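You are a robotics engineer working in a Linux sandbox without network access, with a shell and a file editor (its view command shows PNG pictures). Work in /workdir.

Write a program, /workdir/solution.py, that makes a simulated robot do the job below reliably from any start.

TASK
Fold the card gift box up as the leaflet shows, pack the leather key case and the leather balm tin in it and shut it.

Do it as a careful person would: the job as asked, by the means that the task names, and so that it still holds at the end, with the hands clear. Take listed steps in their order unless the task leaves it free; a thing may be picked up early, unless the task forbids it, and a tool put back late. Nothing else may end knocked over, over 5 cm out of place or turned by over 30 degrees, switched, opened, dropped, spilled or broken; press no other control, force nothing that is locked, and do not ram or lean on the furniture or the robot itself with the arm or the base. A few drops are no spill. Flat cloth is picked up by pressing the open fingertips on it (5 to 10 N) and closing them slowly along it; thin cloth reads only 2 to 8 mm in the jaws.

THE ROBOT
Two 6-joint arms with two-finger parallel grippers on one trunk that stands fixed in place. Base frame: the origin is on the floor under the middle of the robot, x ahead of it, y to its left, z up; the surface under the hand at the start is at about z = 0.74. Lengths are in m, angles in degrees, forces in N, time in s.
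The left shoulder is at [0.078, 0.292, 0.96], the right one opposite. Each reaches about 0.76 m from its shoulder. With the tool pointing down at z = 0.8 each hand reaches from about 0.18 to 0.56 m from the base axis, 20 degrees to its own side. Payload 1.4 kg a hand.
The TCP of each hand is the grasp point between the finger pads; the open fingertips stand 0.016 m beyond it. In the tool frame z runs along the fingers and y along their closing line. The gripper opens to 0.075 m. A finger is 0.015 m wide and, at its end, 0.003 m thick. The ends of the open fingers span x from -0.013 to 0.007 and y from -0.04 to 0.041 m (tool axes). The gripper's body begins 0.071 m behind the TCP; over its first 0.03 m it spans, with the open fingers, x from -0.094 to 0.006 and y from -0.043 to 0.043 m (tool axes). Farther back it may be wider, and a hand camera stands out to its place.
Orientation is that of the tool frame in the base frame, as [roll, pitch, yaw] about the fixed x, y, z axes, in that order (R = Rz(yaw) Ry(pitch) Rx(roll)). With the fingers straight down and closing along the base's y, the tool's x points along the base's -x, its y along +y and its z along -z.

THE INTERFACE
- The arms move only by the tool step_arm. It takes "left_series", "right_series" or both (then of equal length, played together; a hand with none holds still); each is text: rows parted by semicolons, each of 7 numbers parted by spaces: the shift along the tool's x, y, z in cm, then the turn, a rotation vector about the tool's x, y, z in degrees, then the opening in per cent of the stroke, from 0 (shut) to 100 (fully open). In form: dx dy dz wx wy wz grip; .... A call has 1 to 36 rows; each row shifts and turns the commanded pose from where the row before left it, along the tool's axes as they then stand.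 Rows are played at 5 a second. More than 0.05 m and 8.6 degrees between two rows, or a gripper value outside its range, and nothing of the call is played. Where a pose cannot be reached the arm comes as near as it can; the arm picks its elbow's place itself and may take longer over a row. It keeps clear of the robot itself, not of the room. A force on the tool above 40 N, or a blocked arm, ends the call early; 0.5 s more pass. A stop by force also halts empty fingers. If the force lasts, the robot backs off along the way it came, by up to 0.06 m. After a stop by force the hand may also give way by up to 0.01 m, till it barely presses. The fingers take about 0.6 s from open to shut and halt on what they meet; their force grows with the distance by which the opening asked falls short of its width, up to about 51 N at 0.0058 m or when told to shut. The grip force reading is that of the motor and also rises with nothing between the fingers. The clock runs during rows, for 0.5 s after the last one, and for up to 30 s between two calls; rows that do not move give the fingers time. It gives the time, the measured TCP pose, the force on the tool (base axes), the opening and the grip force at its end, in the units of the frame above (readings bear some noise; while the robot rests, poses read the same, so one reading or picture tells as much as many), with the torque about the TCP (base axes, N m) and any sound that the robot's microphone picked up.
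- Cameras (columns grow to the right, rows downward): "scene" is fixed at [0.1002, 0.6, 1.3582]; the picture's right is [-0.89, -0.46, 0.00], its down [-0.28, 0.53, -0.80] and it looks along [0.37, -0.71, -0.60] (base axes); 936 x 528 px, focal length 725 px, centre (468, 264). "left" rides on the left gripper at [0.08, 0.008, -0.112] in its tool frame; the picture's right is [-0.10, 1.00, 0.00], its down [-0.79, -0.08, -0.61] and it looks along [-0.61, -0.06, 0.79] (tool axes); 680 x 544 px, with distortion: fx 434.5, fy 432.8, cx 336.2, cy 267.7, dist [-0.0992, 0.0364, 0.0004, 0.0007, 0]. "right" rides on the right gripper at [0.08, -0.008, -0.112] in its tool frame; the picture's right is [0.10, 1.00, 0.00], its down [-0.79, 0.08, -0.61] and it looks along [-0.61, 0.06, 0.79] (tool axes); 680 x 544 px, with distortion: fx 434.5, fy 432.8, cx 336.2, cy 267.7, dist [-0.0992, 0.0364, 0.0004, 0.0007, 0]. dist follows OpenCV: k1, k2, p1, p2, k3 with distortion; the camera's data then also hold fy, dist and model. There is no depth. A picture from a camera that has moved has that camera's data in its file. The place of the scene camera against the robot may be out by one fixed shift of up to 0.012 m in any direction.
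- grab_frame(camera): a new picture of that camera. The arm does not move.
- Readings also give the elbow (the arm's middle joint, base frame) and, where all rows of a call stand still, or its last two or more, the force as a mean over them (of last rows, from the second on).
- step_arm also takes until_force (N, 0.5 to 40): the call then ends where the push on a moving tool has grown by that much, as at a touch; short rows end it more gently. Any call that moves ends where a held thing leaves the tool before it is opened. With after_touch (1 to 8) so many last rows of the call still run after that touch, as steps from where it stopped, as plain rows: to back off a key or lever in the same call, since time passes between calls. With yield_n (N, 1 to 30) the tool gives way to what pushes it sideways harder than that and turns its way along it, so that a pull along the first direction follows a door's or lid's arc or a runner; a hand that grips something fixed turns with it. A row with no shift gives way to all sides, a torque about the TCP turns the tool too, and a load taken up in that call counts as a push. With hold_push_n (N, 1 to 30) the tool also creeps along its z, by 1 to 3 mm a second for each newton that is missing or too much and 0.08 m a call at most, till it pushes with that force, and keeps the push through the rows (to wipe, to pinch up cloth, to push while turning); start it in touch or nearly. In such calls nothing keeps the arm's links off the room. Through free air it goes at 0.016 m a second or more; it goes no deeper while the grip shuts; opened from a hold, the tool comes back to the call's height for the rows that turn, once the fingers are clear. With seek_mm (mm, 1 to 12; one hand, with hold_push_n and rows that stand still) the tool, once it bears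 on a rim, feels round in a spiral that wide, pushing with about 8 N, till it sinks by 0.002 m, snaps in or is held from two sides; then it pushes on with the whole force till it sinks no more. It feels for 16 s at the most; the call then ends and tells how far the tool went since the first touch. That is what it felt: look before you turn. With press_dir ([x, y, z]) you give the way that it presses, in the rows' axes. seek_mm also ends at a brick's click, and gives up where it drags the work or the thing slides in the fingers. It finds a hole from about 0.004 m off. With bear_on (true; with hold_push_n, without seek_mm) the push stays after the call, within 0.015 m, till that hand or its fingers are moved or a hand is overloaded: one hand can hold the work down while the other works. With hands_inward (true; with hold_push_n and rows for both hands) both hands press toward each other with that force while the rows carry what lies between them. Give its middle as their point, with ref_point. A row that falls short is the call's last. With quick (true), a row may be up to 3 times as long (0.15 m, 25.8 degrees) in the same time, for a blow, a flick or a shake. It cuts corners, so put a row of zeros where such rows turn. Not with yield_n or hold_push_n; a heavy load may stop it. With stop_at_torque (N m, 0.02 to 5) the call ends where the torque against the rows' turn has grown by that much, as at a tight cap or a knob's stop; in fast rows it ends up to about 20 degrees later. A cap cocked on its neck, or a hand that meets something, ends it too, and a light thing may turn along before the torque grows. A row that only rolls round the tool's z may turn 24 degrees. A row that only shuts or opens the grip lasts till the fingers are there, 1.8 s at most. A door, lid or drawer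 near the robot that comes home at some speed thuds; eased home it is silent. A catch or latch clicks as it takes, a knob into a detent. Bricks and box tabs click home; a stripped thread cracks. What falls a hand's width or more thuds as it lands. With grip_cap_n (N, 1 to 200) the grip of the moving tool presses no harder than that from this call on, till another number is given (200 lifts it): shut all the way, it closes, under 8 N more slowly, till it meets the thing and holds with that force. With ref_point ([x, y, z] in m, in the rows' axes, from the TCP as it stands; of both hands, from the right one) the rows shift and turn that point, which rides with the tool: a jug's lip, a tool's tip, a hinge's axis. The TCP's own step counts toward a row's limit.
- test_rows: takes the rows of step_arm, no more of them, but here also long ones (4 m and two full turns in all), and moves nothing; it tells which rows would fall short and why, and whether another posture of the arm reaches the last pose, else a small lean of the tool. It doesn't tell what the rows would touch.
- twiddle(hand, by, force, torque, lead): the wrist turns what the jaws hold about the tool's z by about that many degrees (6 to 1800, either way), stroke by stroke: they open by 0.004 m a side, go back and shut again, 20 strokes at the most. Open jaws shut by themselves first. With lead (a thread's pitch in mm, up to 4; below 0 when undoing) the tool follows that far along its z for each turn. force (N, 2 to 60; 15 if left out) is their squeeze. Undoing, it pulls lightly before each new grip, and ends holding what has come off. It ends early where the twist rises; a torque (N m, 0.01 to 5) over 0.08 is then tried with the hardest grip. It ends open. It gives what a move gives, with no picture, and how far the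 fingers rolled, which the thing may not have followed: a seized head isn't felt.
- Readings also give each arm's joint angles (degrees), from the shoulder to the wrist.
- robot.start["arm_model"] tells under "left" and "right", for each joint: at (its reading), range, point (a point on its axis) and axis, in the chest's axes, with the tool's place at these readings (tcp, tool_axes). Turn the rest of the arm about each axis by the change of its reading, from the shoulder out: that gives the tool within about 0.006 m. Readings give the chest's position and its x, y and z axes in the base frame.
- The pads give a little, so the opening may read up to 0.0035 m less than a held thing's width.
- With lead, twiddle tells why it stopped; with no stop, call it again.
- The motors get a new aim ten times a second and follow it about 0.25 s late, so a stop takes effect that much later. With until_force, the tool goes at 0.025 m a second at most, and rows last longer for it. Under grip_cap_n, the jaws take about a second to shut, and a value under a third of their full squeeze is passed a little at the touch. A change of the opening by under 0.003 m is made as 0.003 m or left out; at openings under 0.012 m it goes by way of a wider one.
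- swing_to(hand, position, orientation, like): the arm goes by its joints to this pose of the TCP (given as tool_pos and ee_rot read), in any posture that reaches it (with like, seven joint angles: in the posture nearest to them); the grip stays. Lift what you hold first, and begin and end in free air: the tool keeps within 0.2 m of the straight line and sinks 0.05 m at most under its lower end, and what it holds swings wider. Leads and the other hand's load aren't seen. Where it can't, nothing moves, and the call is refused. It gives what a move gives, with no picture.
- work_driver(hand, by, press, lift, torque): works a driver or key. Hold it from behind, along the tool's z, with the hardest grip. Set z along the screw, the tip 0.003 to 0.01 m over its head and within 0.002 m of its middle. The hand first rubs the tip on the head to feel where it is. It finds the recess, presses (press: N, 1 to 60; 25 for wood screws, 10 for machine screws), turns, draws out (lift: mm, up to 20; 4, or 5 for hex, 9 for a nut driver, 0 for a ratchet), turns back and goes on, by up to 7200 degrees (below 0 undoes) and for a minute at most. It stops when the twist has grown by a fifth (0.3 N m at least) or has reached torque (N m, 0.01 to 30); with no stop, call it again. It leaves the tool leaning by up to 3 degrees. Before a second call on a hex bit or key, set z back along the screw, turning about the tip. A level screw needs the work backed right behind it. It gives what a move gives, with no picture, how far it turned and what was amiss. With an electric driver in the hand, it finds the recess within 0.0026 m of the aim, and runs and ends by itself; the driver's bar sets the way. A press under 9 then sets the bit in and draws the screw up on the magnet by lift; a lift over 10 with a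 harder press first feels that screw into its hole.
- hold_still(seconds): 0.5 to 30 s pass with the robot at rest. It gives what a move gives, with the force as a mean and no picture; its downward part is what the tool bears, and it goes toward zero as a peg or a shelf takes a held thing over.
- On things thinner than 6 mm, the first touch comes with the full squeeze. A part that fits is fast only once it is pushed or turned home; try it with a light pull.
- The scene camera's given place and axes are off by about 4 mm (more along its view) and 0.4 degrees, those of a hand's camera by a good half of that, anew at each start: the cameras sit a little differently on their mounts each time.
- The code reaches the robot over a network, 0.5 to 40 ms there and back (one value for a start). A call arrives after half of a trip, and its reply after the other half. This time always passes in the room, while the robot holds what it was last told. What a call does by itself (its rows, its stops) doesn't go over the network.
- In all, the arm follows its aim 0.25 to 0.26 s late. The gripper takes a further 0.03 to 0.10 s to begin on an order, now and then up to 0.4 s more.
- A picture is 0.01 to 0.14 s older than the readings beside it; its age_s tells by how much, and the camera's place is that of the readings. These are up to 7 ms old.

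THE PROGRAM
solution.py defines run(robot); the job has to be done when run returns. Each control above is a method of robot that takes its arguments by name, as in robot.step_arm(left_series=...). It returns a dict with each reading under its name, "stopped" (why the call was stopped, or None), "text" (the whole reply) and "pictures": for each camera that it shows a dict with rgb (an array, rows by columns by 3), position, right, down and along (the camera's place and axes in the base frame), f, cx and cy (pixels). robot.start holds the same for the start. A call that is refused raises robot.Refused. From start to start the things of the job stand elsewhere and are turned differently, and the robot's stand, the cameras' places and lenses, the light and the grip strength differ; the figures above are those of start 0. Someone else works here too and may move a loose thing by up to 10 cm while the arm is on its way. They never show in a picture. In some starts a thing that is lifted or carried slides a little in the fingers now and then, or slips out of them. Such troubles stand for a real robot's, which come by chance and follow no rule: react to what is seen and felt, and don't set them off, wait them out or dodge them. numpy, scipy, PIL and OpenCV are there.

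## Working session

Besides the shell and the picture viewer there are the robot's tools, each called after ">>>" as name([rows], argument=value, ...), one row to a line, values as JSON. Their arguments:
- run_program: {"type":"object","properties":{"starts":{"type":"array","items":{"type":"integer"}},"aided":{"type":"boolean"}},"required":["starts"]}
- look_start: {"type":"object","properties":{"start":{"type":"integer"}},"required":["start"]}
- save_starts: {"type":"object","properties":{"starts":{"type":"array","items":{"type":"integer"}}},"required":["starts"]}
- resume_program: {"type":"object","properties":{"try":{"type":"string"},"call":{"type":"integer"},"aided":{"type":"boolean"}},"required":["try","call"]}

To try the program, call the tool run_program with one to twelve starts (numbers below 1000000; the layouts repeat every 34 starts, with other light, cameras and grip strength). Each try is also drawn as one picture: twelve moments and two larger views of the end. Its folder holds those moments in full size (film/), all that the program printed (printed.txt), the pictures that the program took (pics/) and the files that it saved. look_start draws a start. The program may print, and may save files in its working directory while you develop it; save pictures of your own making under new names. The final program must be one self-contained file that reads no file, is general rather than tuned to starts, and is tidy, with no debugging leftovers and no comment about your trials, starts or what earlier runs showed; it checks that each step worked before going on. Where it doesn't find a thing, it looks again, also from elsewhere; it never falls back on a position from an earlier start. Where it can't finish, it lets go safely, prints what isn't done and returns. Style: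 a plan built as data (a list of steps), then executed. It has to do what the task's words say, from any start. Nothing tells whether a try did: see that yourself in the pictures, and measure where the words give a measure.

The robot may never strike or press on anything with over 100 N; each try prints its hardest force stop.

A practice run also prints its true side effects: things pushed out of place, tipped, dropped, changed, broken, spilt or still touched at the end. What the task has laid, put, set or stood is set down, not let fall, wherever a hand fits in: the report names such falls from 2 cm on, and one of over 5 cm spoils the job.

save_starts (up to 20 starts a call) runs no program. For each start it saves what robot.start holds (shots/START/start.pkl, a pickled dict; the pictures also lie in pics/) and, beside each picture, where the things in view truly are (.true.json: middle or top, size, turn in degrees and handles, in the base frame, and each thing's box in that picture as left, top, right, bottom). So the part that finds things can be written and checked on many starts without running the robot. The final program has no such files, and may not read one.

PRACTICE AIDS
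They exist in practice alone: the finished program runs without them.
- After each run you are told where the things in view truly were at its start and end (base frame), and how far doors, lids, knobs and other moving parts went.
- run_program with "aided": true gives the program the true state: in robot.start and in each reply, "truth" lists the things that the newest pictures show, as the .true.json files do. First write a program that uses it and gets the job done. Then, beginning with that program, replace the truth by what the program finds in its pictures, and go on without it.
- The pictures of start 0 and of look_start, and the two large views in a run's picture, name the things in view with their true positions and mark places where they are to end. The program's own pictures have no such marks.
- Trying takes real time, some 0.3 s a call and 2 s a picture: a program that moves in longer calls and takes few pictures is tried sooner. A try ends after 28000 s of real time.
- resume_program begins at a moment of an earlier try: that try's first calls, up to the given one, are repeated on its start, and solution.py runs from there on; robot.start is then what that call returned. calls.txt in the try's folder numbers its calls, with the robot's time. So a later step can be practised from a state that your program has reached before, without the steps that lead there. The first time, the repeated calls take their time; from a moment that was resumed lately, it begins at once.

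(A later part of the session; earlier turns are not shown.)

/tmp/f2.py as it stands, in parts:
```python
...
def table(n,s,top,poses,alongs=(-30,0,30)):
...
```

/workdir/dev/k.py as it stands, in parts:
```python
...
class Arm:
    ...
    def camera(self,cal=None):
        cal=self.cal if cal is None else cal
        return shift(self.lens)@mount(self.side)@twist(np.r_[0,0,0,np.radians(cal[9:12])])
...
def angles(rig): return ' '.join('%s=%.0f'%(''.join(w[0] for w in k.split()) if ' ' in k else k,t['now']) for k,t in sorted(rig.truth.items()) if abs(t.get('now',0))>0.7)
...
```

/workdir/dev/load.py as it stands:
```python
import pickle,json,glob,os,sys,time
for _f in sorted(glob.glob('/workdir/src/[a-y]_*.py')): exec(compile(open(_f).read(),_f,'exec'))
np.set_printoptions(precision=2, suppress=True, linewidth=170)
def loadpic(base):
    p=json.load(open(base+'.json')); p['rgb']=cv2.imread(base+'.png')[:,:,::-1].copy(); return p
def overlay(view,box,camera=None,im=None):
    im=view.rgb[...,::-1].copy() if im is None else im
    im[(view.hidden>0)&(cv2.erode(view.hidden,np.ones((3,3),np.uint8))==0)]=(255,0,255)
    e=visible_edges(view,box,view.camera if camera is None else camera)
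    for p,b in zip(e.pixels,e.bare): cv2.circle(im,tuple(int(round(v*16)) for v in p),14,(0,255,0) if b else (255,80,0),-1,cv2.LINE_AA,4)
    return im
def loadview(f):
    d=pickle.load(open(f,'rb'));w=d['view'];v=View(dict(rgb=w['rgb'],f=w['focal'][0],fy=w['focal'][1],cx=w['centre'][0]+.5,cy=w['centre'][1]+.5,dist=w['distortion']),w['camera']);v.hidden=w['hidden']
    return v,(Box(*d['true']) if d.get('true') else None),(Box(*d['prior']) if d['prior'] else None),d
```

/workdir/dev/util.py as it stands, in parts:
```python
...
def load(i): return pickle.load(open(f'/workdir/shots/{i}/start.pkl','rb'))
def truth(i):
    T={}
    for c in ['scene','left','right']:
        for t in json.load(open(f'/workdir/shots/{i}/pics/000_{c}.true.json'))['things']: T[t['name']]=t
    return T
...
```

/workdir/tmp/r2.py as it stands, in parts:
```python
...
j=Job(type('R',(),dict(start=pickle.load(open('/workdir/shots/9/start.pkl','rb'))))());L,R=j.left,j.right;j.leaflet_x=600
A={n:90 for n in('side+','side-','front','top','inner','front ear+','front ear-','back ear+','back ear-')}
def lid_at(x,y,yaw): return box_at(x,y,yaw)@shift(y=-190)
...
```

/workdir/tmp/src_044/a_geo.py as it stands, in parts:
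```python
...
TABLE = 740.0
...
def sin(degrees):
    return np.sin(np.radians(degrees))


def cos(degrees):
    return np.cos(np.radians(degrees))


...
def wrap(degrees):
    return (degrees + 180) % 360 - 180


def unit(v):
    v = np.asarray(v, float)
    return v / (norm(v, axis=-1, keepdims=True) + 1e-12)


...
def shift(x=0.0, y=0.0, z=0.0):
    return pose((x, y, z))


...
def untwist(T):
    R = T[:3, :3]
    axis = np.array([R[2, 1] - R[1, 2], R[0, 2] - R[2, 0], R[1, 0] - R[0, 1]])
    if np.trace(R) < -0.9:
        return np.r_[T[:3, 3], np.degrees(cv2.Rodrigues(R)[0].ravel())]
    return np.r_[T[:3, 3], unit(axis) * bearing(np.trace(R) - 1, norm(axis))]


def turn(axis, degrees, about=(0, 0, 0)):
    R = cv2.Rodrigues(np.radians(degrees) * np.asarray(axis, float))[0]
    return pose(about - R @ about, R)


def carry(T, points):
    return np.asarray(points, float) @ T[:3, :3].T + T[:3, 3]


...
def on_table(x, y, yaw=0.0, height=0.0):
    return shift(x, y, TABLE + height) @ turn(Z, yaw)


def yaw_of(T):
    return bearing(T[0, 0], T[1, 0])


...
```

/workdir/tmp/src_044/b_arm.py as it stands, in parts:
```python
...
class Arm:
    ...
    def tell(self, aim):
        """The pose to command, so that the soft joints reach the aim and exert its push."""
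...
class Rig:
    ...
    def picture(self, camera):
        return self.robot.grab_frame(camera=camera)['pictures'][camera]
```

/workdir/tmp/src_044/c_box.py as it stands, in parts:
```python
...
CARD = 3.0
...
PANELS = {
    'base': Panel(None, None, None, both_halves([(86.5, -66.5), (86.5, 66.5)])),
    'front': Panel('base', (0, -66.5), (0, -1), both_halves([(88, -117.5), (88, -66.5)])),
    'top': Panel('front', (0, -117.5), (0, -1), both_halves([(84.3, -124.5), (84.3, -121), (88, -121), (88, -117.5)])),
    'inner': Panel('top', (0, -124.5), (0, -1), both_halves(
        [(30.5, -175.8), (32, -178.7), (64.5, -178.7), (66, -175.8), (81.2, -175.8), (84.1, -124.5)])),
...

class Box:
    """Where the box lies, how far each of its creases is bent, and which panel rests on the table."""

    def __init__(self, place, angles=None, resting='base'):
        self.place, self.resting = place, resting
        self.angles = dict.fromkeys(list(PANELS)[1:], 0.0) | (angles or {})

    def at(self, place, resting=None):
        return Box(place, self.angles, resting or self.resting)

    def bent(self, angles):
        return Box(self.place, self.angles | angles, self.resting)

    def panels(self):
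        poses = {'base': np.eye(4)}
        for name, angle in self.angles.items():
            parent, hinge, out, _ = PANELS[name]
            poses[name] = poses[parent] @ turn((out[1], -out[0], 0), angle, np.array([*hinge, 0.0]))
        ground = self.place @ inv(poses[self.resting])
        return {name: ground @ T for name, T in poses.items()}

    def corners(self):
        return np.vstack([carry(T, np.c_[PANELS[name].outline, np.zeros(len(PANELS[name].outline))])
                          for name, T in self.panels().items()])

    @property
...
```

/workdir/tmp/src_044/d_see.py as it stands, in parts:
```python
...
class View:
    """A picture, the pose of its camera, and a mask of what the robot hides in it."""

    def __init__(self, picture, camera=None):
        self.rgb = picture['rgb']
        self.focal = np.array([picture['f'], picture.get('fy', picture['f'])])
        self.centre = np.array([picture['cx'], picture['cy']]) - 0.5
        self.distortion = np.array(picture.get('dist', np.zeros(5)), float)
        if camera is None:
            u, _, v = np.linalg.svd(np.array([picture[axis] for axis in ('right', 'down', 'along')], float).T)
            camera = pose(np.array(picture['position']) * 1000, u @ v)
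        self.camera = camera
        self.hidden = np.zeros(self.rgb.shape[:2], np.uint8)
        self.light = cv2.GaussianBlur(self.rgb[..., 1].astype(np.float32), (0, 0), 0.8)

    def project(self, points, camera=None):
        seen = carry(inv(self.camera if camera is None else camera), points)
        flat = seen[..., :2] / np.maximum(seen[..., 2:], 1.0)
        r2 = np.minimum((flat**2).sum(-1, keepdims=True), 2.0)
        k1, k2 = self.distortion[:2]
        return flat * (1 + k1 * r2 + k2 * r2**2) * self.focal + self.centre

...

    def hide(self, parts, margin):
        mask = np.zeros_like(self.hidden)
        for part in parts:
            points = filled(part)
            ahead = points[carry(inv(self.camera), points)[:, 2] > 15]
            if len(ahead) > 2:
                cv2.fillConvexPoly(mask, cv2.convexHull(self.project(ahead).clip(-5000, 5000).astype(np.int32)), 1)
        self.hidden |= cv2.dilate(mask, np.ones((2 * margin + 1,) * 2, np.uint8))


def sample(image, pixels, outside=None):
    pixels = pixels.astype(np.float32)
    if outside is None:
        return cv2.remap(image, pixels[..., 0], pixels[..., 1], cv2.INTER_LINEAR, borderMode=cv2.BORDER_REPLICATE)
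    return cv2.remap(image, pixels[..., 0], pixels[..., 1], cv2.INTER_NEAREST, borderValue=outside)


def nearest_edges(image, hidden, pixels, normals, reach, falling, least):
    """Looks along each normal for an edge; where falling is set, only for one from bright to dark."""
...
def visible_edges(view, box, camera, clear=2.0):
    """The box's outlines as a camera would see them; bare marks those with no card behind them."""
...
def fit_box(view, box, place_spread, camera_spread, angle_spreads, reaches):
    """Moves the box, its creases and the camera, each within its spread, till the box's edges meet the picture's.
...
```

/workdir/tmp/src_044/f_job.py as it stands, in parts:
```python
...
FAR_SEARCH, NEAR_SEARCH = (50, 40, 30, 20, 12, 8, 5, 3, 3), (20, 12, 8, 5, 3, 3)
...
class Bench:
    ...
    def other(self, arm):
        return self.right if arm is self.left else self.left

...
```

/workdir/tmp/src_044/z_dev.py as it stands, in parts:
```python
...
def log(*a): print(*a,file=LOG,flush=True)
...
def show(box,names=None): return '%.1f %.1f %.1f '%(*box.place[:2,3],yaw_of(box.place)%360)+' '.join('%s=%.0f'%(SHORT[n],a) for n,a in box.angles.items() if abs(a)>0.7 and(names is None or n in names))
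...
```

View /workdir/tmp/a.png

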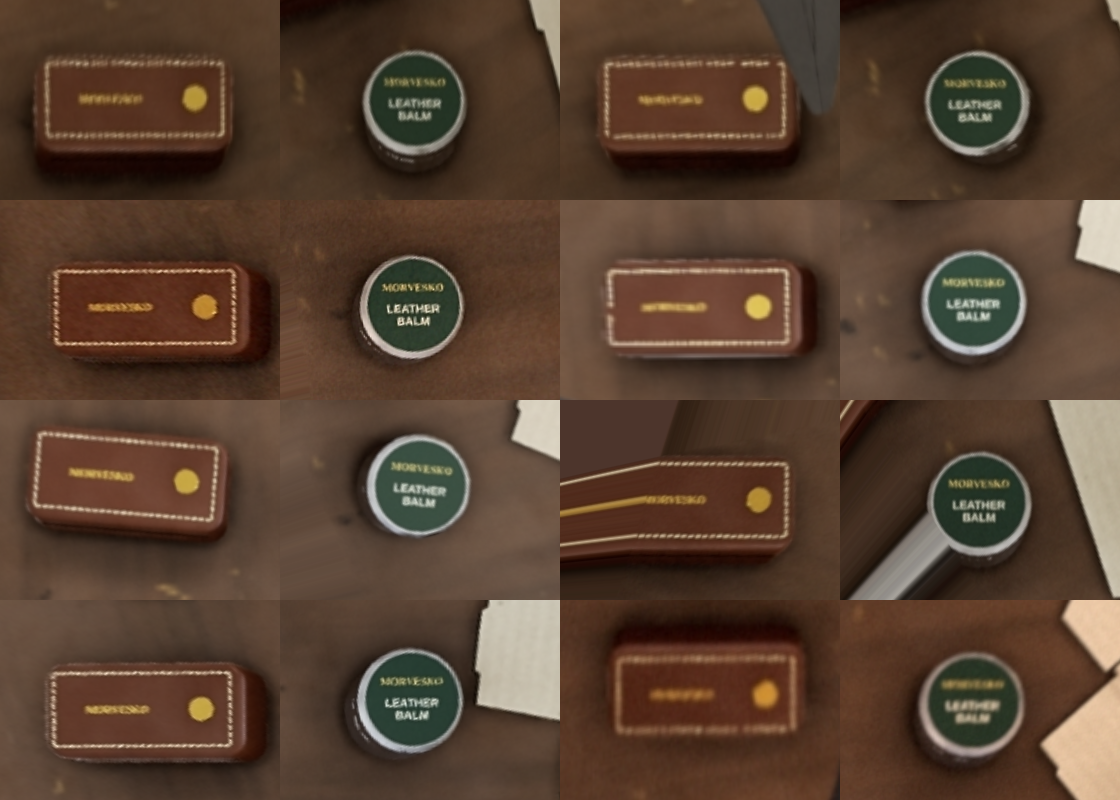

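```bash
cd /workdir; python3 - <<'E'
s=open('src/d_see.py').read()
s=s.replace('''        self.light = cv2.GaussianBlur(self.rgb[..., 1].astype(np.float32), (0, 0), 0.8)
''','''        red, self.light, _ = cv2.split(cv2.GaussianBlur(self.rgb.astype(np.float32), (0, 0), 0.8))
        tint = cv2.GaussianBlur(np.log((red + 3) / (self.light + 3)), (0, 0), 0.8)
        counts, tints = np.histogram(tint[self.light > 22], 31, (0.24, 0.55))
        self.redness = tint - tints[np.convolve(counts, (1, 2, 3, 2, 1), 'same').argmax()] - 0.005
        self.pale = ramp(-self.redness, 0.08, 0.2)
''')
s=s.replace('''    """A picture, the pose of its camera, and a mask of what the robot hides in it."""
''','''    """A picture, the pose of its camera, and a mask of what the robot hides in it.

    redness counts from the tint of the table's wood; pale is 1 where something less red shows, such as card.
    """
''')
s=s.replace('''    def hide(self, parts, margin):''','''    def at(self, image, points):
        """What a layer of the picture holds where these points show; NaN where they don't."""
        pixels = self.project(points)
        shown = (sample(self.hidden, pixels, 1) == 0) & (carry(inv(self.camera), points)[..., 2] > 40)
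        return np.where(shown, sample(image, pixels), np.nan)

    def hide(self, parts, margin):''')
open('src/d_see.py','w').write(s)
s=open('src/a_geo.py').read()
s=s.replace('''def unit(v):''','''def ramp(values, low, high):
    return np.clip((values - low) / (high - low), 0, 1)


def unit(v):''')
open('src/a_geo.py','w').write(s)
s=open('src/c_box.py').read()
s=s.replace('''    def corners(self):
        return np.vstack([carry(T, np.c_[PANELS[name].outline, np.zeros(len(PANELS[name].outline))])
                          for name, T in self.panels().items()])
''','''    def outlines(self):
        return [carry(T, OUTLINES[name]) for name, T in self.panels().items()]

    def corners(self):
        return np.vstack(self.outlines())
''')
s=s.replace('''

class Box:''','''OUTLINES = {name: np.c_[panel.outline, np.zeros(len(panel.outline))] for name, panel in PANELS.items()}


class Box:''')
open('src/c_box.py','w').write(s)
E
cat > src/e_find.py <<'E'
# ---------------------------------------------------------------- finding things

THINGS = {'key case': (100.0, 48.0, 20.0), 'balm tin': (52.0, 52.0, 21.0)}
LEAFLET_WIDTH, LEAFLET_LEAN = 430.0, 30.0

# The table's near and left edges, and the middle of the leaflet's lower edge with x pointing away from the robot.
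Table = namedtuple('Table', 'near left leaflet')


def plan_points(pitch, height=0.0):
    x, y = np.meshgrid(np.arange(60, 860, pitch), np.arange(-600, 660, pitch))
    return np.dstack([x, y, np.full_like(x, TABLE + height, float)])


def pale_plan(views, points):
    """The table seen from above: 1 where it is pale, -1 on wood, 0 where the views don't tell."""
    layers = np.array([view.at(view.pale, points) for view in views]) * 2 - 1
    return np.nansum(layers, 0) / np.maximum(np.isfinite(layers).sum(0), 1)


def best_match(layers, points, pattern, yaws, allowed=True):
    """Where, and turned how, the layers of a plan agree best with the weights that pattern(x, y) gives."""
    pitch, (radius, weights) = points[0, 1, 0] - points[0, 0, 0], pattern
    x, y = np.meshgrid(*[np.arange(-(radius // pitch), radius // pitch + 1) * pitch] * 2)
    best = (-np.inf, None)
    for yaw in yaws:
        kernels = weights(x * cos(yaw) + y * sin(yaw), y * cos(yaw) - x * sin(yaw))
        score = sum(cv2.filter2D(np.nan_to_num(layer).astype(np.float32), -1, kernel.astype(np.float32),
                                 borderType=cv2.BORDER_CONSTANT) for layer, kernel in zip(layers, kernels))
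        score = np.where(allowed, score, -np.inf)
        spot = np.unravel_index(score.argmax(), score.shape)
        if score[spot] > best[0]:
            best = (score[spot], on_table(*points[spot][:2], yaw))
    return best


def mean_over(region):
    return region / max(region.sum(), 1)


def beyond_blank(x, y):
    """How far points of the box's frame lie outside the flat blank; below 0 inside."""
    blank = np.zeros((800, 800), np.uint8)
    for outline in OUTLINES.values():
        cv2.fillPoly(blank, [np.int32(outline[:, :2] + 400)], 1)
    blank = cv2.morphologyEx(blank, cv2.MORPH_CLOSE, np.ones((7, 7), np.uint8))
    depth = cv2.distanceTransform(1 - blank, cv2.DIST_L2, 3) - cv2.distanceTransform(blank, cv2.DIST_L2, 3)
    return sample(depth, np.dstack([x, y]) + 400)


def blank_weights(x, y):
    beyond = beyond_blank(x, y)
    return [mean_over(beyond < 0) + mean_over((beyond < 0) & (beyond > -30)) - 2 * mean_over((beyond > 0) & (beyond < 30))]


def leaflet_weights(x, y):
    face = (x > 0) & (x < 50) & (abs(y) < LEAFLET_WIDTH / 2)
    return [mean_over(face) - mean_over((x > -35) & (x < 12) & (abs(y) < LEAFLET_WIDTH / 2 + 45) & ~face)]


def case_weights(x, y):
    from_seam = np.maximum(abs(x) - 45, abs(y) - 18.5)
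    red = mean_over((from_seam < 5) & (abs(from_seam) > 2)) - mean_over((from_seam > 12) & (from_seam < 22))
    return [0.6 * red, 0.4 * (mean_over(abs(from_seam) < 1.6) - mean_over(abs(abs(from_seam) - 6) < 2.5))]


def tin_weights(x, y):
    radius = np.hypot(x, y)
    return [0.6 * (mean_over(radius < 21.5) - mean_over((radius > 23) & (radius < 33))),
            0.4 * (mean_over(radius < 26) - mean_over((radius > 28) & (radius < 36)))]


def find_blank(views):
    """The flat blank, roughly, from cameras that may look some degrees off. None if it doesn't show."""
    points = plan_points(6)
    plan = pale_plan(views, points)
    score, place = best_match([plan], points, (330, blank_weights), range(0, 360, 6))
    if score < 1.6:
        return None
    ends = [Box(place @ shift(z=CARD / 2) @ turn(Z, flip, np.array([0, 52, 0.0]))) for flip in (0, 180)]
    return max(ends, key=lambda box: sum(fit_box(view, box, (0.01, 0.01), (15, 5), {}, FAR_SEARCH).share**2
                                         for view in views))


def find_table(views, blank):
    """The table's edges and the leaflet, with the flat blank left out. None if they don't show."""
    points = plan_points(4)
    plan = pale_plan(views, points) * (beyond_blank(*carry(inv(blank.place), points)[..., :2].transpose(2, 0, 1)) > 22)
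    x, y = points[0, :, 0], points[:, 0, 1]
    near = x[np.cumsum(plan[abs(y) < 380].sum(0) * (x < 480)).argmax()]
    left = y[np.cumsum(-plan[:, (x > near + 30) & (x < near + 300)].sum(1) - 0.1).argmax()]
    allowed = (points[..., 0] > near + 250) & (abs(points[..., 1]) < 350)
    score, leaflet = best_match([plan], points, (270, leaflet_weights), range(-24, 25, 2), allowed)
    return Table(near, left, leaflet) if score > 0.9 else None


def find_thing(view, name, table, height=0.0):
    """The key case or the tin in a picture, and how well it matches, from 0 to 1."""
    points = plan_points(2, THINGS[name][2] + height)
    allowed = (points[..., 0] > table.near) & (points[..., 1] < table.left) & (to_leaflet(table, points) > 15)
    if name == 'balm tin':
        layers = [view.at(layer, points) for layer in (ramp(-view.redness, 0.45, 0.65), view.pale)]
        return best_match(layers, points, (40, tin_weights), [0], allowed)
    bright = cv2.morphologyEx(np.log(view.light + 3), cv2.MORPH_TOPHAT, np.ones((11, 11), np.uint8))
    layers = [view.at(layer, points) for layer in (ramp(view.redness, 0.04, 0.2), ramp(bright, 0.1, 0.5))]
    rough = yaw_of(best_match(layers, points, (76, case_weights), range(0, 180, 10), allowed)[1])
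    return best_match(layers, points, (76, case_weights), rough + np.arange(-6, 7, 1.5), allowed)


def to_leaflet(table, points):
    """How far points lie from the leaflet; below 0 behind its face."""
    x, y, z = np.moveaxis(carry(inv(table.leaflet), points), -1, 0)
    ahead, beside = z * sin(LEAFLET_LEAN) - x * cos(LEAFLET_LEAN), abs(y) - LEAFLET_WIDTH / 2 - 25
    return np.where(beside > 0, np.hypot(np.maximum(ahead, 0), beside), ahead)


class Silhouette:
    """Rates a box by how well it covers what is pale on the table, and no wood, in a picture."""

    SCALE = 4

    def __init__(self, view, table, tin):
        rows, columns = np.array(view.hidden.shape) // self.SCALE
        pixels = (np.dstack(np.meshgrid(np.arange(columns), np.arange(rows))) + 0.5) * self.SCALE - 0.5
        rays, eye = view.rays(pixels), view.camera[:3, 3]
        ground = eye + rays * ((TABLE - eye[2]) / np.minimum(rays[..., 2], -0.02))[..., None]
        on_wood = ((ground[..., 0] > table.near + 12) & (ground[..., 1] < table.left - 15) & (ground[..., 1] > -560)
                   & (carry(inv(table.leaflet), ground)[..., 0] < -15)
                   & (norm(np.cross(carry(tin, 10 * Z) - eye, rays), axis=-1) > 40))
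        pale = cv2.resize(view.pale, (columns, rows), interpolation=cv2.INTER_AREA)
        self.view, self.votes = view, np.float32((pale * on_wood - (1 - pale)) * (sample(view.hidden, pixels, 1) == 0))

    def cover(self, box):
        mask, outlines = np.zeros(self.votes.shape, np.uint8), box.outlines()
        pixels = ((self.view.project(np.vstack(outlines)) + 0.5) / self.SCALE - 0.5).clip(-2000, 2000)
        for polygon in np.split(np.int32(pixels * 16), np.cumsum([len(outline) for outline in outlines])[:-1]):
            cv2.fillPoly(mask, [polygon], 1, shift=4)
        return mask

    def score(self, box):
        return cv2.mean(self.votes, self.cover(box))[0] * 0 + float((self.votes * self.cover(box)).sum())

    def misfit(self, box):
        """The share of the box, and of what is pale, that lies well off the other."""
        cover = self.cover(box) > 0
        wrong = np.uint8(np.where(cover, self.votes < -0.5, self.votes > 0.5))
        return cv2.erode(wrong, np.ones((3, 3), np.uint8)).sum() / max((self.votes > 0.5).sum(), 1500)


def rim_score(view, box):
    """How much of the box's outlines that should show meets an edge in the picture."""
    edges = visible_edges(view, box, view.camera)
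    if not len(edges.owner):
        return 0.0
    least = np.full(len(edges.owner), 0.12)
    offset, found = nearest_edges(np.log(view.light + 8), view.hidden, edges.pixels, edges.normals, 8, least < 0, least)
    return (found * np.exp(-(offset / 5)**2) - 0.25).sum()


def track_box(view, silhouette, box, place_spread, angle_spreads):
    """Searches about the box as it was known, within the spreads, for the one that the picture shows."""
    names, rng = list(angle_spreads), np.random.default_rng(0)
    spread = np.array([place_spread[0], *place_spread, *angle_spreads.values()], float)
    middle = carry(inv(box.place), box.corners().mean(0)) * (1, 1, 0)

    def state(x):
        x = x * spread
        return box.at(box.place @ shift(x[0], x[1]) @ turn(Z, x[2], middle)).bent(
            {name: max(box.angles[name] + by, 0) for name, by in zip(names, x[3:])})

    def merit(x):
        return silhouette.score(state(x)) - 12 * np.log1p(x**2).sum()

    best, scatter = np.zeros(len(spread)), np.eye(len(spread)) * 3
    for _ in range(10):
        tries = np.vstack([best, rng.multivariate_normal(best, scatter, 70)])
        tries = tries[np.argsort([-merit(x) for x in tries])[:12]]
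        scatter = 0.25 * scatter + 0.75 * (tries - best).T @ (tries - best) / len(tries)
        best = tries[:6].mean(0)
    for k in range(3, len(spread)):
        tries = [best + np.eye(len(spread))[k] * by / spread[k]
                 for by in np.arange(-(3 * spread[k] // 4), 3 * spread[k] // 4 + 1) * 4]
        best = max(tries, key=lambda x: merit(x) + 3 * rim_score(view, state(x)))
    return fit_box(view, state(best), (3, 1), (0.7, 0.2), dict.fromkeys(names, 3.0), (12, 8, 5, 3, 3))


E
sed -i 's/cv2.mean(self.votes, self.cover(box))\[0\] \* 0 + //' src/e_find.py
cat > tmp/t.py <<'E'
exec(open('/workdir/dev/load.py').read())
sys.path.insert(0,'/workdir/dev');import util
for s in (0,2,3,6,10,13,20,23,24,26,27,31):
    V=[loadview(f) for f in sorted(glob.glob(f'runs/045_start{s}/views/*'))];t=V[0][1];V=[v[0] for v in V];t0=time.time()
    pts=plan_points(6);sc=best_match([pale_plan(V,pts)],pts,(330,blank_weights),range(0,360,6))[0]
    b=find_blank(V);t1=time.time();tb0=find_table(V,b)
    fits=[fit_box(v,b,(.01,.01),(15,5),{},FAR_SEARCH) for v in V]
    print(s,'%.2f'%sc,untwist(inv(t.place)@b.place)[[0,1,5]],np.array([f.share for f in fits]),'%.1fs'%(t1-t0))
    W=[]
    for v,f in zip(V,fits):
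        if f.share>.7: v.camera=t.place@inv(b.place)@f.camera;W.append(v)
    tb=find_table(W,t)
    for x in(tb0,tb): print('    table',x and(x.near,x.left,x.leaflet[:2,3],round(yaw_of(x.leaflet))))
    T=util.truth(s)
    for n in THINGS:
        th=T['leather '+n];P=on_table(*np.array(th['centre'][:2])*1000,th['yaw']);t0=time.time()
        R=[find_thing(v,n,tb or tb0) for v in W]
        print('    ',n,*['%.2f:%.0f/%.0f'%(sc,norm((U-P)[:2,3]),wrap(2*(yaw_of(U)-yaw_of(P)))/2*(n[0]=='k')) for sc,U in R],'%.1fs'%((time.time()-t0)/len(W)))
E
python3 tmp/t.py
```

```text
0 2.10 [ 8.39  3.42 -1.48] [1.   0.98 0.99 1.   0.71 0.94] 1.5s
    table (np.float64(168.0), np.float64(544.0), array([604., -96.]), -2)
    table (np.float64(184.0), np.float64(544.0), array([616., -68.]), -8)
     key case 0.54:2/0 0.05:375/10 0.42:17/-4 0.42:2/-1 0.10:285/16 0.10:52/0 0.6s
     balm tin 0.71:3/-0 0.21:469/-0 0.70:3/-0 0.55:2/-0 0.18:178/-0 0.19:198/-0 0.1sTraceback (most recent call last):
  File "/workdir/tmp/t.py", line 6, in <module>
    b=find_blank(V);t1=time.time();tb0=find_table(V,b)
                                       ~~~~~~~~~~^^^^^
  File "/workdir/src/e_find.py", line 88, in find_table
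    plan = pale_plan(views, points) * (beyond_blank(*carry(inv(blank.place), points)[..., :2].transpose(2, 0, 1)) > 22)
                                                               ^^^^^^^^^^^
AttributeError: 'NoneType' object has no attribute 'place'
```

```bash
cd /workdir; sed -i 's/if score < 1.6:/if score < 1.0:/' src/e_find.py; sed -i 's/x and(x.near,x.left,/x and(int(x.near),int(x.left),/' tmp/t.py; python3 tmp/t.py
```

```text
0 2.10 [ 8.39  3.42 -1.48] [1.   0.98 0.99 1.   0.71 0.94] 1.4s
    table (168, 544, array([604., -96.]), -2)
    table (184, 544, array([616., -68.]), -8)
     key case 0.54:2/0 0.05:375/10 0.42:17/-4 0.42:2/-1 0.10:285/16 0.10:52/0 0.6s
     balm tin 0.71:3/-0 0.21:469/-0 0.70:3/-0 0.55:2/-0 0.18:178/-0 0.19:198/-0 0.1s
2 1.54 [  3.91 -12.24   2.68] [1.   1.   1.   1.   0.84 0.99] 1.4s
    table (288, 544, array([ 708., -152.]), 2)
    table (288, 540, array([ 700., -188.]), 2)
     key case 0.53:19/2 0.08:597/6 0.38:30/-58 0.50:3/-2 0.09:36/-87 0.66:12/0 0.6s
     balm tin 0.69:6/-0 0.21:553/-0 0.72:4/-0 0.68:4/-0 0.18:152/-0 0.19:312/-0 0.0s
3 2.27 [ 7.76  0.07 -4.23] [0.96 0.99 1.   0.99 0.96 0.95] 1.4s
    table (184, 592, array([ 608., -164.]), 4)
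    table (184, 596, array([ 584., -132.]), 2)
     key case 0.51:3/-2 0.06:507/10 0.62:2/0 0.47:24/-3 0.16:336/21 0.06:156/52 0.6s
     balm tin 0.69:2/-0 0.18:481/-0 0.69:2/-0 0.37:9/-0 0.22:374/-0 0.18:484/-0 0.0s
6 2.93 [-4.1   2.49 -1.23] [0.   1.   1.   0.99 0.98 1.  ] 1.3s
    table (324, 432, array([ 756., -256.]), 12)
    table (324, 444, array([ 748., -252.]), 8)
     key case 0.45:35/2 0.16:47/-4 0.42:20/2 0.72:3/0 0.56:4/0 0.6s
     balm tin 0.21:544/-0 0.64:6/-0 0.58:3/-0 0.78:6/-0 0.41:3/-0 0.0s
10 2.35 [-8.9   0.14 -2.61] [1.   0.99 0.99 1.   0.99 1.  ] 1.4s
    table (332, 656, array([764., -76.]), -8)
    table (324, 648, array([744., -48.]), -14)
     key case 0.08:139/5 0.05:450/9 0.50:19/-4 0.50:4/-1 0.08:433/9 0.58:2/0 0.6s
     balm tin 0.59:4/-0 0.18:274/-0 0.72:4/-0 0.32:9/-0 0.19:155/-0 0.22:118/-0 0.0s
13 2.39 [-0.35 12.63 -2.9 ] [1.   1.   0.98 0.99 0.99 0.99] 1.4s
    table (288, 612, array([ 732., -140.]), 4)
    table (280, 600, array([ 680., -160.]), 4)
     key case 0.47:5/-0 0.03:800/31 0.41:16/-0 0.48:33/-0 0.06:473/-42 0.43:35/1 0.6s
     balm tin 0.69:6/0 0.19:513/0 0.65:2/0 0.48:2/0 0.18:230/0 0.19:377/0 0.0s
20 2.16 [ 4.77 -4.06 -3.11] [0.   1.   1.   1.   0.66 0.99] 1.3s
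    table (192, 440, array([ 552., -248.]), -2)
    table (184, 448, array([ 568., -244.]), 2)
     key case 0.03:157/78 0.66:3/0 0.53:3/0 0.38:17/5 0.6s
     balm tin 0.24:472/-0 0.70:4/-0 0.70:2/-0 0.40:1/-0 0.1s
23 2.66 [-3.33 -1.39 -3.32] [0.98 1.   0.99 1.   0.99 0.98] 1.4s
    table (184, 632, array([ 628., -120.]), 18)
    table (184, 652, array([628., -92.]), 18)
     key case 0.78:2/-1 0.06:502/88 0.72:1/0 0.32:41/10 0.14:322/72 0.10:328/72 0.6s
     balm tin 0.80:2/0 0.18:480/0 0.78:1/0 0.21:647/0 0.18:354/0 0.22:520/0 0.1s
24 2.66 [ 2.82  0.27 -0.31] [1.   1.   0.99 0.99 0.96 0.99] 1.5s
    table (328, 456, array([ 736., -264.]), -12)
    table (324, 444, array([ 724., -260.]), -10)
     key case 0.48:24/2 0.11:73/-82 0.06:138/28 0.53:16/0 0.63:3/0 0.52:3/-1 0.6s
     balm tin 0.64:4/0 0.25:527/0 0.23:321/0 0.66:3/0 0.76:4/0 0.68:2/0 0.1s
26 2.03 [15.77 15.38 -0.1 ] [0.98 1.   1.   0.99 1.   0.98] 1.4s
    table (336, 488, array([ 756., -220.]), -2)
    table (324, 492, array([ 716., -184.]), -6)
     key case 0.50:23/2 0.08:643/-20 0.06:241/44 0.48:18/-0 0.51:1/1 0.51:1/-0 0.6s
     balm tin 0.60:4/-0 0.18:372/-0 0.20:358/-0 0.68:1/-0 0.77:1/-0 0.66:1/-0 0.1s
27 2.01 [13.62 10.27  4.78] [0.99 0.99 0.99 0.99 0.99 1.  ] 1.5s
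    table (360, 584, array([756., -96.]), -12)
    table (372, 596, array([ 804., -112.]), -14)
     key case 0.50:17/5 0.05:661/-50 0.38:4/0 0.44:34/-1 0.06:438/-36 0.44:22/-2 0.6s
     balm tin 0.67:6/-0 0.22:185/-0 0.69:2/-0 0.51:2/-0 0.19:450/-0 0.32:7/-0 0.1s
31 2.73 [ 13.45 -11.34   1.05] [0.75 0.99 1.   0.99 1.   0.99] 1.5s
    table (324, 428, array([ 740., -200.]), -22)
    table (328, 448, array([ 764., -156.]), -14)
     key case 0.56:15/-1 0.40:34/4 0.09:159/-46 0.41:21/0 0.71:4/0 0.50:2/0 0.6s
     balm tin 0.67:6/-0 0.22:491/-0 0.74:4/-0 0.59:2/-0 0.77:6/-0 0.54:1/-0 0.1s
```

```bash
cd /workdir; cat > tmp/t2.py <<'E'
exec(open('/workdir/dev/load.py').read())
sys.path.insert(0,'/workdir/dev');import util
out=[]
for s,k in ((2,0),(3,3),(6,1),(13,2),(13,3),(13,5),(24,0),(26,0),(27,0),(31,0)):
    v,t,p,d=loadview(sorted(glob.glob(f'runs/045_start{s}/views/*'))[k]);f=fit_box(v,t,(.01,.01),(15,5),{},FAR_SEARCH)
    if f.share>.7: v.camera=f.camera
    th=util.truth(s)['leather key case'];P=on_table(*np.array(th['centre'][:2])*1000,th['yaw'],20.)
    u=np.arange(-80,80,.8);G=carry(P,np.stack(np.broadcast_arrays(u[None],-u[30:-30,None],0.),-1))
    bright = cv2.morphologyEx(np.log(v.light + 3), cv2.MORPH_TOPHAT, np.ones((11, 11), np.uint8))
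    g=lambda l:np.uint8(np.nan_to_num(v.at(l,G),nan=.5)[...,None].repeat(3,2)*255)
    out.append(np.hstack([sample(v.rgb,v.project(G))[...,::-1],g(ramp(v.redness,.04,.2)),g(ramp(bright,.1,.5))]))
cv2.imwrite('tmp/a.png',np.vstack([np.hstack(out[k:k+2]) for k in range(0,10,2)]))
E
python3 tmp/t2.py
```

```text
(no output)
```

View /workdir/tmp/a.png

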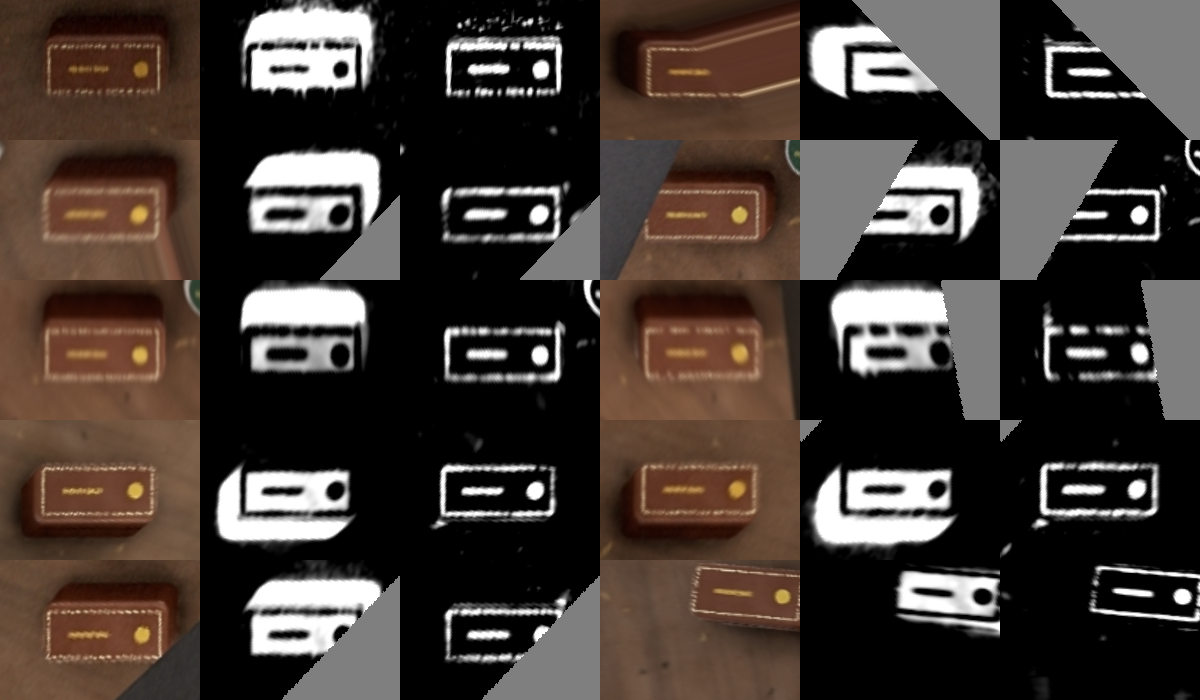

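```bash
cd /workdir; python3 - <<'E'
s=open('src/e_find.py').read()
s=s.replace('''    red = mean_over((from_seam < 5) & (abs(from_seam) > 2)) - mean_over((from_seam > 12) & (from_seam < 22))
    return [0.6 * red, 0.4 * (mean_over(abs(from_seam) < 1.6) - mean_over(abs(abs(from_seam) - 6) < 2.5))]''','''    return [0.35 * (mean_over(from_seam < -3) - mean_over(abs(from_seam - 28) < 4)),
            0.65 * (mean_over(abs(from_seam) < 1.6) - mean_over(abs(abs(from_seam) - 6) < 2))]''')
s=s.replace('(76, case_weights)','(92, case_weights)').replace('range(0, 180, 10)','range(0, 180, 6)').replace('np.arange(-6, 7, 1.5)','np.arange(-3, 4, 1.5)')
open('src/e_find.py','w').write(s)
E
sed -i 's/f.share>.7/f.share>.9/' tmp/t.py; python3 tmp/t.py | grep 'key case'
cat > tmp/tr.py <<'E'
exec(open('/workdir/dev/load.py').read())
tb=Table(250,620,on_table(690,-64,0));tin=on_table(360,380)
C={'023':{52:(),65:(),67:('side+',),81:('side-',),88:('side+','side-'),101:('front ear+',),111:('front ear-',),118:('side+','side-'),131:('back ear+',),139:('back ear-',)},'029':{156:('front',)},'035':{191:('front',)},'037':{211:('back',),215:('back',),218:('wing+',),240:('wing+',)},'038':{242:('wing-',),265:('wing-',),268:('flap',),292:('flap',),296:('back','lid')},'043':{292:('flap',),296:('back','lid')},'044':{311:('lid','flap'),320:('lid',),328:('lid',)}}
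rng=np.random.default_rng(1);out=[]
for r,D in C.items():
  for c,names in D.items():
    v,t,p,d=loadview(f'runs/{r}_start9/views/{c:03d}.pkl');S=Silhouette(v,tb,tin);res=[]
    for k in range(3):
        e=rng.normal(size=3)*(10,10,3)*(1+(k==2));pr=t.at(t.place@shift(e[0],e[1])@turn(Z,e[2])).bent({n:max(0,t.angles[n]+rng.normal()*12) for n in names})
        t0=time.time();f=track_box(v,S,pr,(10,3),dict.fromkeys(names,12));dt=time.time()-t0
        m=carry(inv(t.place),t.corners().mean(0))*(1,1,0);dd=carry(inv(t.place)@f.box.place,m)-m
        res.append('%5.1f %5.1f %4.1f '%(dd[0],dd[1],wrap(yaw_of(f.box.place)-yaw_of(t.place)))+' '.join('%3.0f'%(f.box.angles[n]-t.angles[n]) for n in names)+' m%.2f'%S.misfit(f.box))
    print(r,c,names,' | '.join(res),'true m%.2f share%.2f'%(S.misfit(t),f.share),'%.1fs'%dt)
    im=overlay(v,f.box);cv2.putText(im,f'{r}/{c}',(5,25),0,.9,(0,255,255),2);out.append(cv2.resize(im,None,fx=.48,fy=.48,interpolation=cv2.INTER_AREA))
out+=[out[0]*0]*(30-len(out));cv2.imwrite('tmp/a.png',np.vstack([np.hstack(out[k:k+6]) for k in range(0,30,6)]))
E
python3 tmp/tr.py
```

```text
     key case 0.72:2/1 0.08:369/12 0.56:2/-0 0.65:4/1 0.11:425/18 0.5s
     key case 0.66:3/1 0.13:597/6 0.35:39/88 0.73:4/-0 0.80:3/-0 0.5s
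     key case 0.72:3/-0 0.09:507/10 0.81:2/-0 0.50:3/-0 0.16:338/12 0.10:159/43 0.5s
     key case 0.57:3/1 0.14:44/-2 0.54:3/1 0.80:3/1 0.78:4/1 0.5s
     key case 0.13:137/1 0.08:450/10 0.61:2/-0 0.69:4/-0 0.13:433/10 0.70:4/-0 0.5s
     key case 0.56:5/-1 0.05:767/-55 0.54:4/0 0.50:3/0 0.10:485/-43 0.42:3/0 0.6s
     key case 0.04:157/76 0.76:3/0 0.72:4/0 0.46:3/0 0.6s
     key case 0.85:2/0 0.09:502/88 0.74:2/0 0.30:40/8 0.13:331/72 0.12:328/72 0.6s
     key case 0.67:1/0 0.12:67/-82 0.10:137/27 0.64:4/0 0.65:3/0 0.76:3/0 0.5s
     key case 0.73:1/0 0.13:675/-18 0.09:247/42 0.61:1/-1 0.58:1/-1 0.76:1/-1 0.6s
     key case 0.56:4/0 0.10:689/42 0.50:4/0 0.48:4/0 0.10:440/-36 0.52:3/0 0.6s
     key case 0.37:34/1 0.14:159/-44 0.61:2/1 0.76:4/1 0.74:2/1 0.5s
023 52 ()   1.4   1.2 -0.2  m0.10 |   1.4   1.2 -0.2  m0.10 |   1.4   1.2 -0.2  m0.10 true m0.10 share1.00 0.2s
023 65 ()  -0.9   0.7  0.6  m0.13 |  -0.9   0.7  0.5  m0.13 |  -0.9   0.7  0.6  m0.13 true m0.13 share0.73 0.3s
023 67 ('side+',)   2.3   1.9 -0.0   3 m0.00 |   2.3   1.9  0.0   3 m0.00 |   2.3   1.9  0.0   3 m0.00 true m0.00 share0.95 0.3s
023 81 ('side-',)   3.8   1.6 -0.3  -3 m0.01 |   4.0   1.7 -0.3  -4 m0.01 |   3.9   1.7 -0.4  -4 m0.01 true m0.01 share0.81 0.4s
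023 88 ('side+', 'side-')   0.3  -1.1 -0.3  -4   3 m0.11 |   0.4  -1.0 -0.3  -1   3 m0.11 |   0.6  -1.0 -0.3  -1   3 m0.11 true m0.11 share0.99 0.4s
023 101 ('front ear+',)   1.2   0.8 -0.8  -1 m0.03 |   1.2   0.9 -0.8  -4 m0.03 |   1.2   1.0 -0.8  -7 m0.03 true m0.03 share0.75 0.4s
023 111 ('front ear-',)  -0.5  -2.9 -0.0  -1 m0.00 |  -0.4  -2.7 -0.0   2 m0.00 |  -0.5  -2.5  0.0   5 m0.00 true m0.00 share0.69 0.4s
023 118 ('side+', 'side-')   0.1  -0.3  0.1  -1   3 m0.08 |  -0.1  -0.2  0.1  -4   3 m0.08 |   0.1  -0.2  0.1  -2   3 m0.08 true m0.08 share0.96 0.4s
023 131 ('back ear+',)   0.1  -1.0  0.1   1 m0.03 |   0.1  -0.9  0.1   1 m0.03 |   0.1  -1.0  0.1   1 m0.03 true m0.03 share0.74 0.4s
023 139 ('back ear-',)   0.7   0.3 -0.1   1 m0.00 |   0.6   0.3 -0.1   1 m0.00 |   0.7   0.3 -0.1   0 m0.00 true m0.00 share0.67 0.4s
029 156 ('front',)   4.0   0.6  0.7   8 m0.01 |   4.0   0.8  0.7   8 m0.01 |   4.0   0.8  0.7   5 m0.01 true m0.01 share0.62 0.3s
035 191 ('front',)   1.6  -2.2  0.1   9 m0.10 |   1.5  -2.3  0.1  11 m0.10 |   1.5  -2.2  0.1  10 m0.10 true m0.10 share0.52 0.4s
037 211 ('back',) -13.3  -3.7 -0.5   4 m0.00 | -12.7  -3.8 -0.5 -13 m0.00 | -13.2  -3.7 -0.5  21 m0.00 true m0.02 share0.52 0.3s
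037 215 ('back',)   1.8  -2.9 -0.5  -1 m0.00 |   1.7  -2.9 -0.5  -1 m0.00 |   4.2  -4.9 -0.3   1 m0.00 true m0.01 share0.60 0.5s
037 218 ('wing+',)   1.7  -4.4 -0.3   0 m0.10 |   1.7  -4.4 -0.3   0 m0.10 |   1.9  -4.3 -0.2   0 m0.10 true m0.10 share0.58 0.4s
037 240 ('wing+',)  -1.0 -11.0 -1.2  40 m0.13 |  -1.3 -11.9 -1.4   5 m0.13 |  -1.1 -11.4 -1.4   8 m0.13 true m0.13 share0.36 0.4s
038 242 ('wing-',)   1.9  -0.2  0.1   1 m0.02 |   2.0  -0.1  0.1   1 m0.02 |   1.9  -0.1  0.1   3 m0.02 true m0.02 share0.60 0.4s
038 265 ('wing-',)   3.0  -0.8  0.2  19 m0.03 |   3.6  -0.5  0.3  -1 m0.03 |   3.2  -0.7  0.3  -1 m0.03 true m0.04 share0.55 0.4s
038 268 ('flap',)  -0.2  -1.4  0.1   3 m0.02 |  -0.1  -1.4  0.1   3 m0.02 |  -0.1  -1.4  0.1   4 m0.02 true m0.02 share0.72 0.4s
038 292 ('flap',)   2.6  -2.0 -0.2  -1 m0.00 |   2.4  -2.1 -0.2  -1 m0.00 |   1.9  -2.2 -0.3  -1 m0.00 true m0.00 share0.74 0.4s
038 296 ('back', 'lid')   1.7  -2.7 -0.0 -13  21 m0.00 |   3.5  -3.1 -0.3  -3   5 m0.00 |   2.8  -3.0 -0.3  -4   6 m0.00 true m0.00 share0.58 0.5s
043 292 ('flap',)  -2.8  -3.4 -0.5   0 m0.09 |  -3.3  -4.6 -0.5  -1 m0.09 |  -2.9  -3.6 -0.5   0 m0.09 true m0.09 share0.66 0.4s
043 296 ('back', 'lid')   5.6  -1.5 -0.5  -1   2 m0.00 |   4.1  -1.3 -0.4  -7  12 m0.00 |   5.6  -1.6 -0.5  -0   0 m0.00 true m0.00 share0.55 0.5s
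044 311 ('lid', 'flap') -15.5  -1.1 -0.5  11   3 m0.00 | -15.5  -1.2 -0.5  24   8 m0.00 | -15.5  -1.4 -0.4   2   5 m0.00 true m0.01 share0.62 0.5s
044 320 ('lid',)   6.7  -4.0 -0.4   9 m0.00 |   6.4  -3.8 -0.5   9 m0.00 |   6.6  -3.9 -0.3   6 m0.00 true m0.00 share0.96 0.4s
044 328 ('lid',)   7.3  -3.8 -0.6   8 m0.00 |   3.9  -3.6 -0.7   4 m0.00 |   7.4  -3.7 -0.6   7 m0.00 true m0.00 share0.93 0.4s
```

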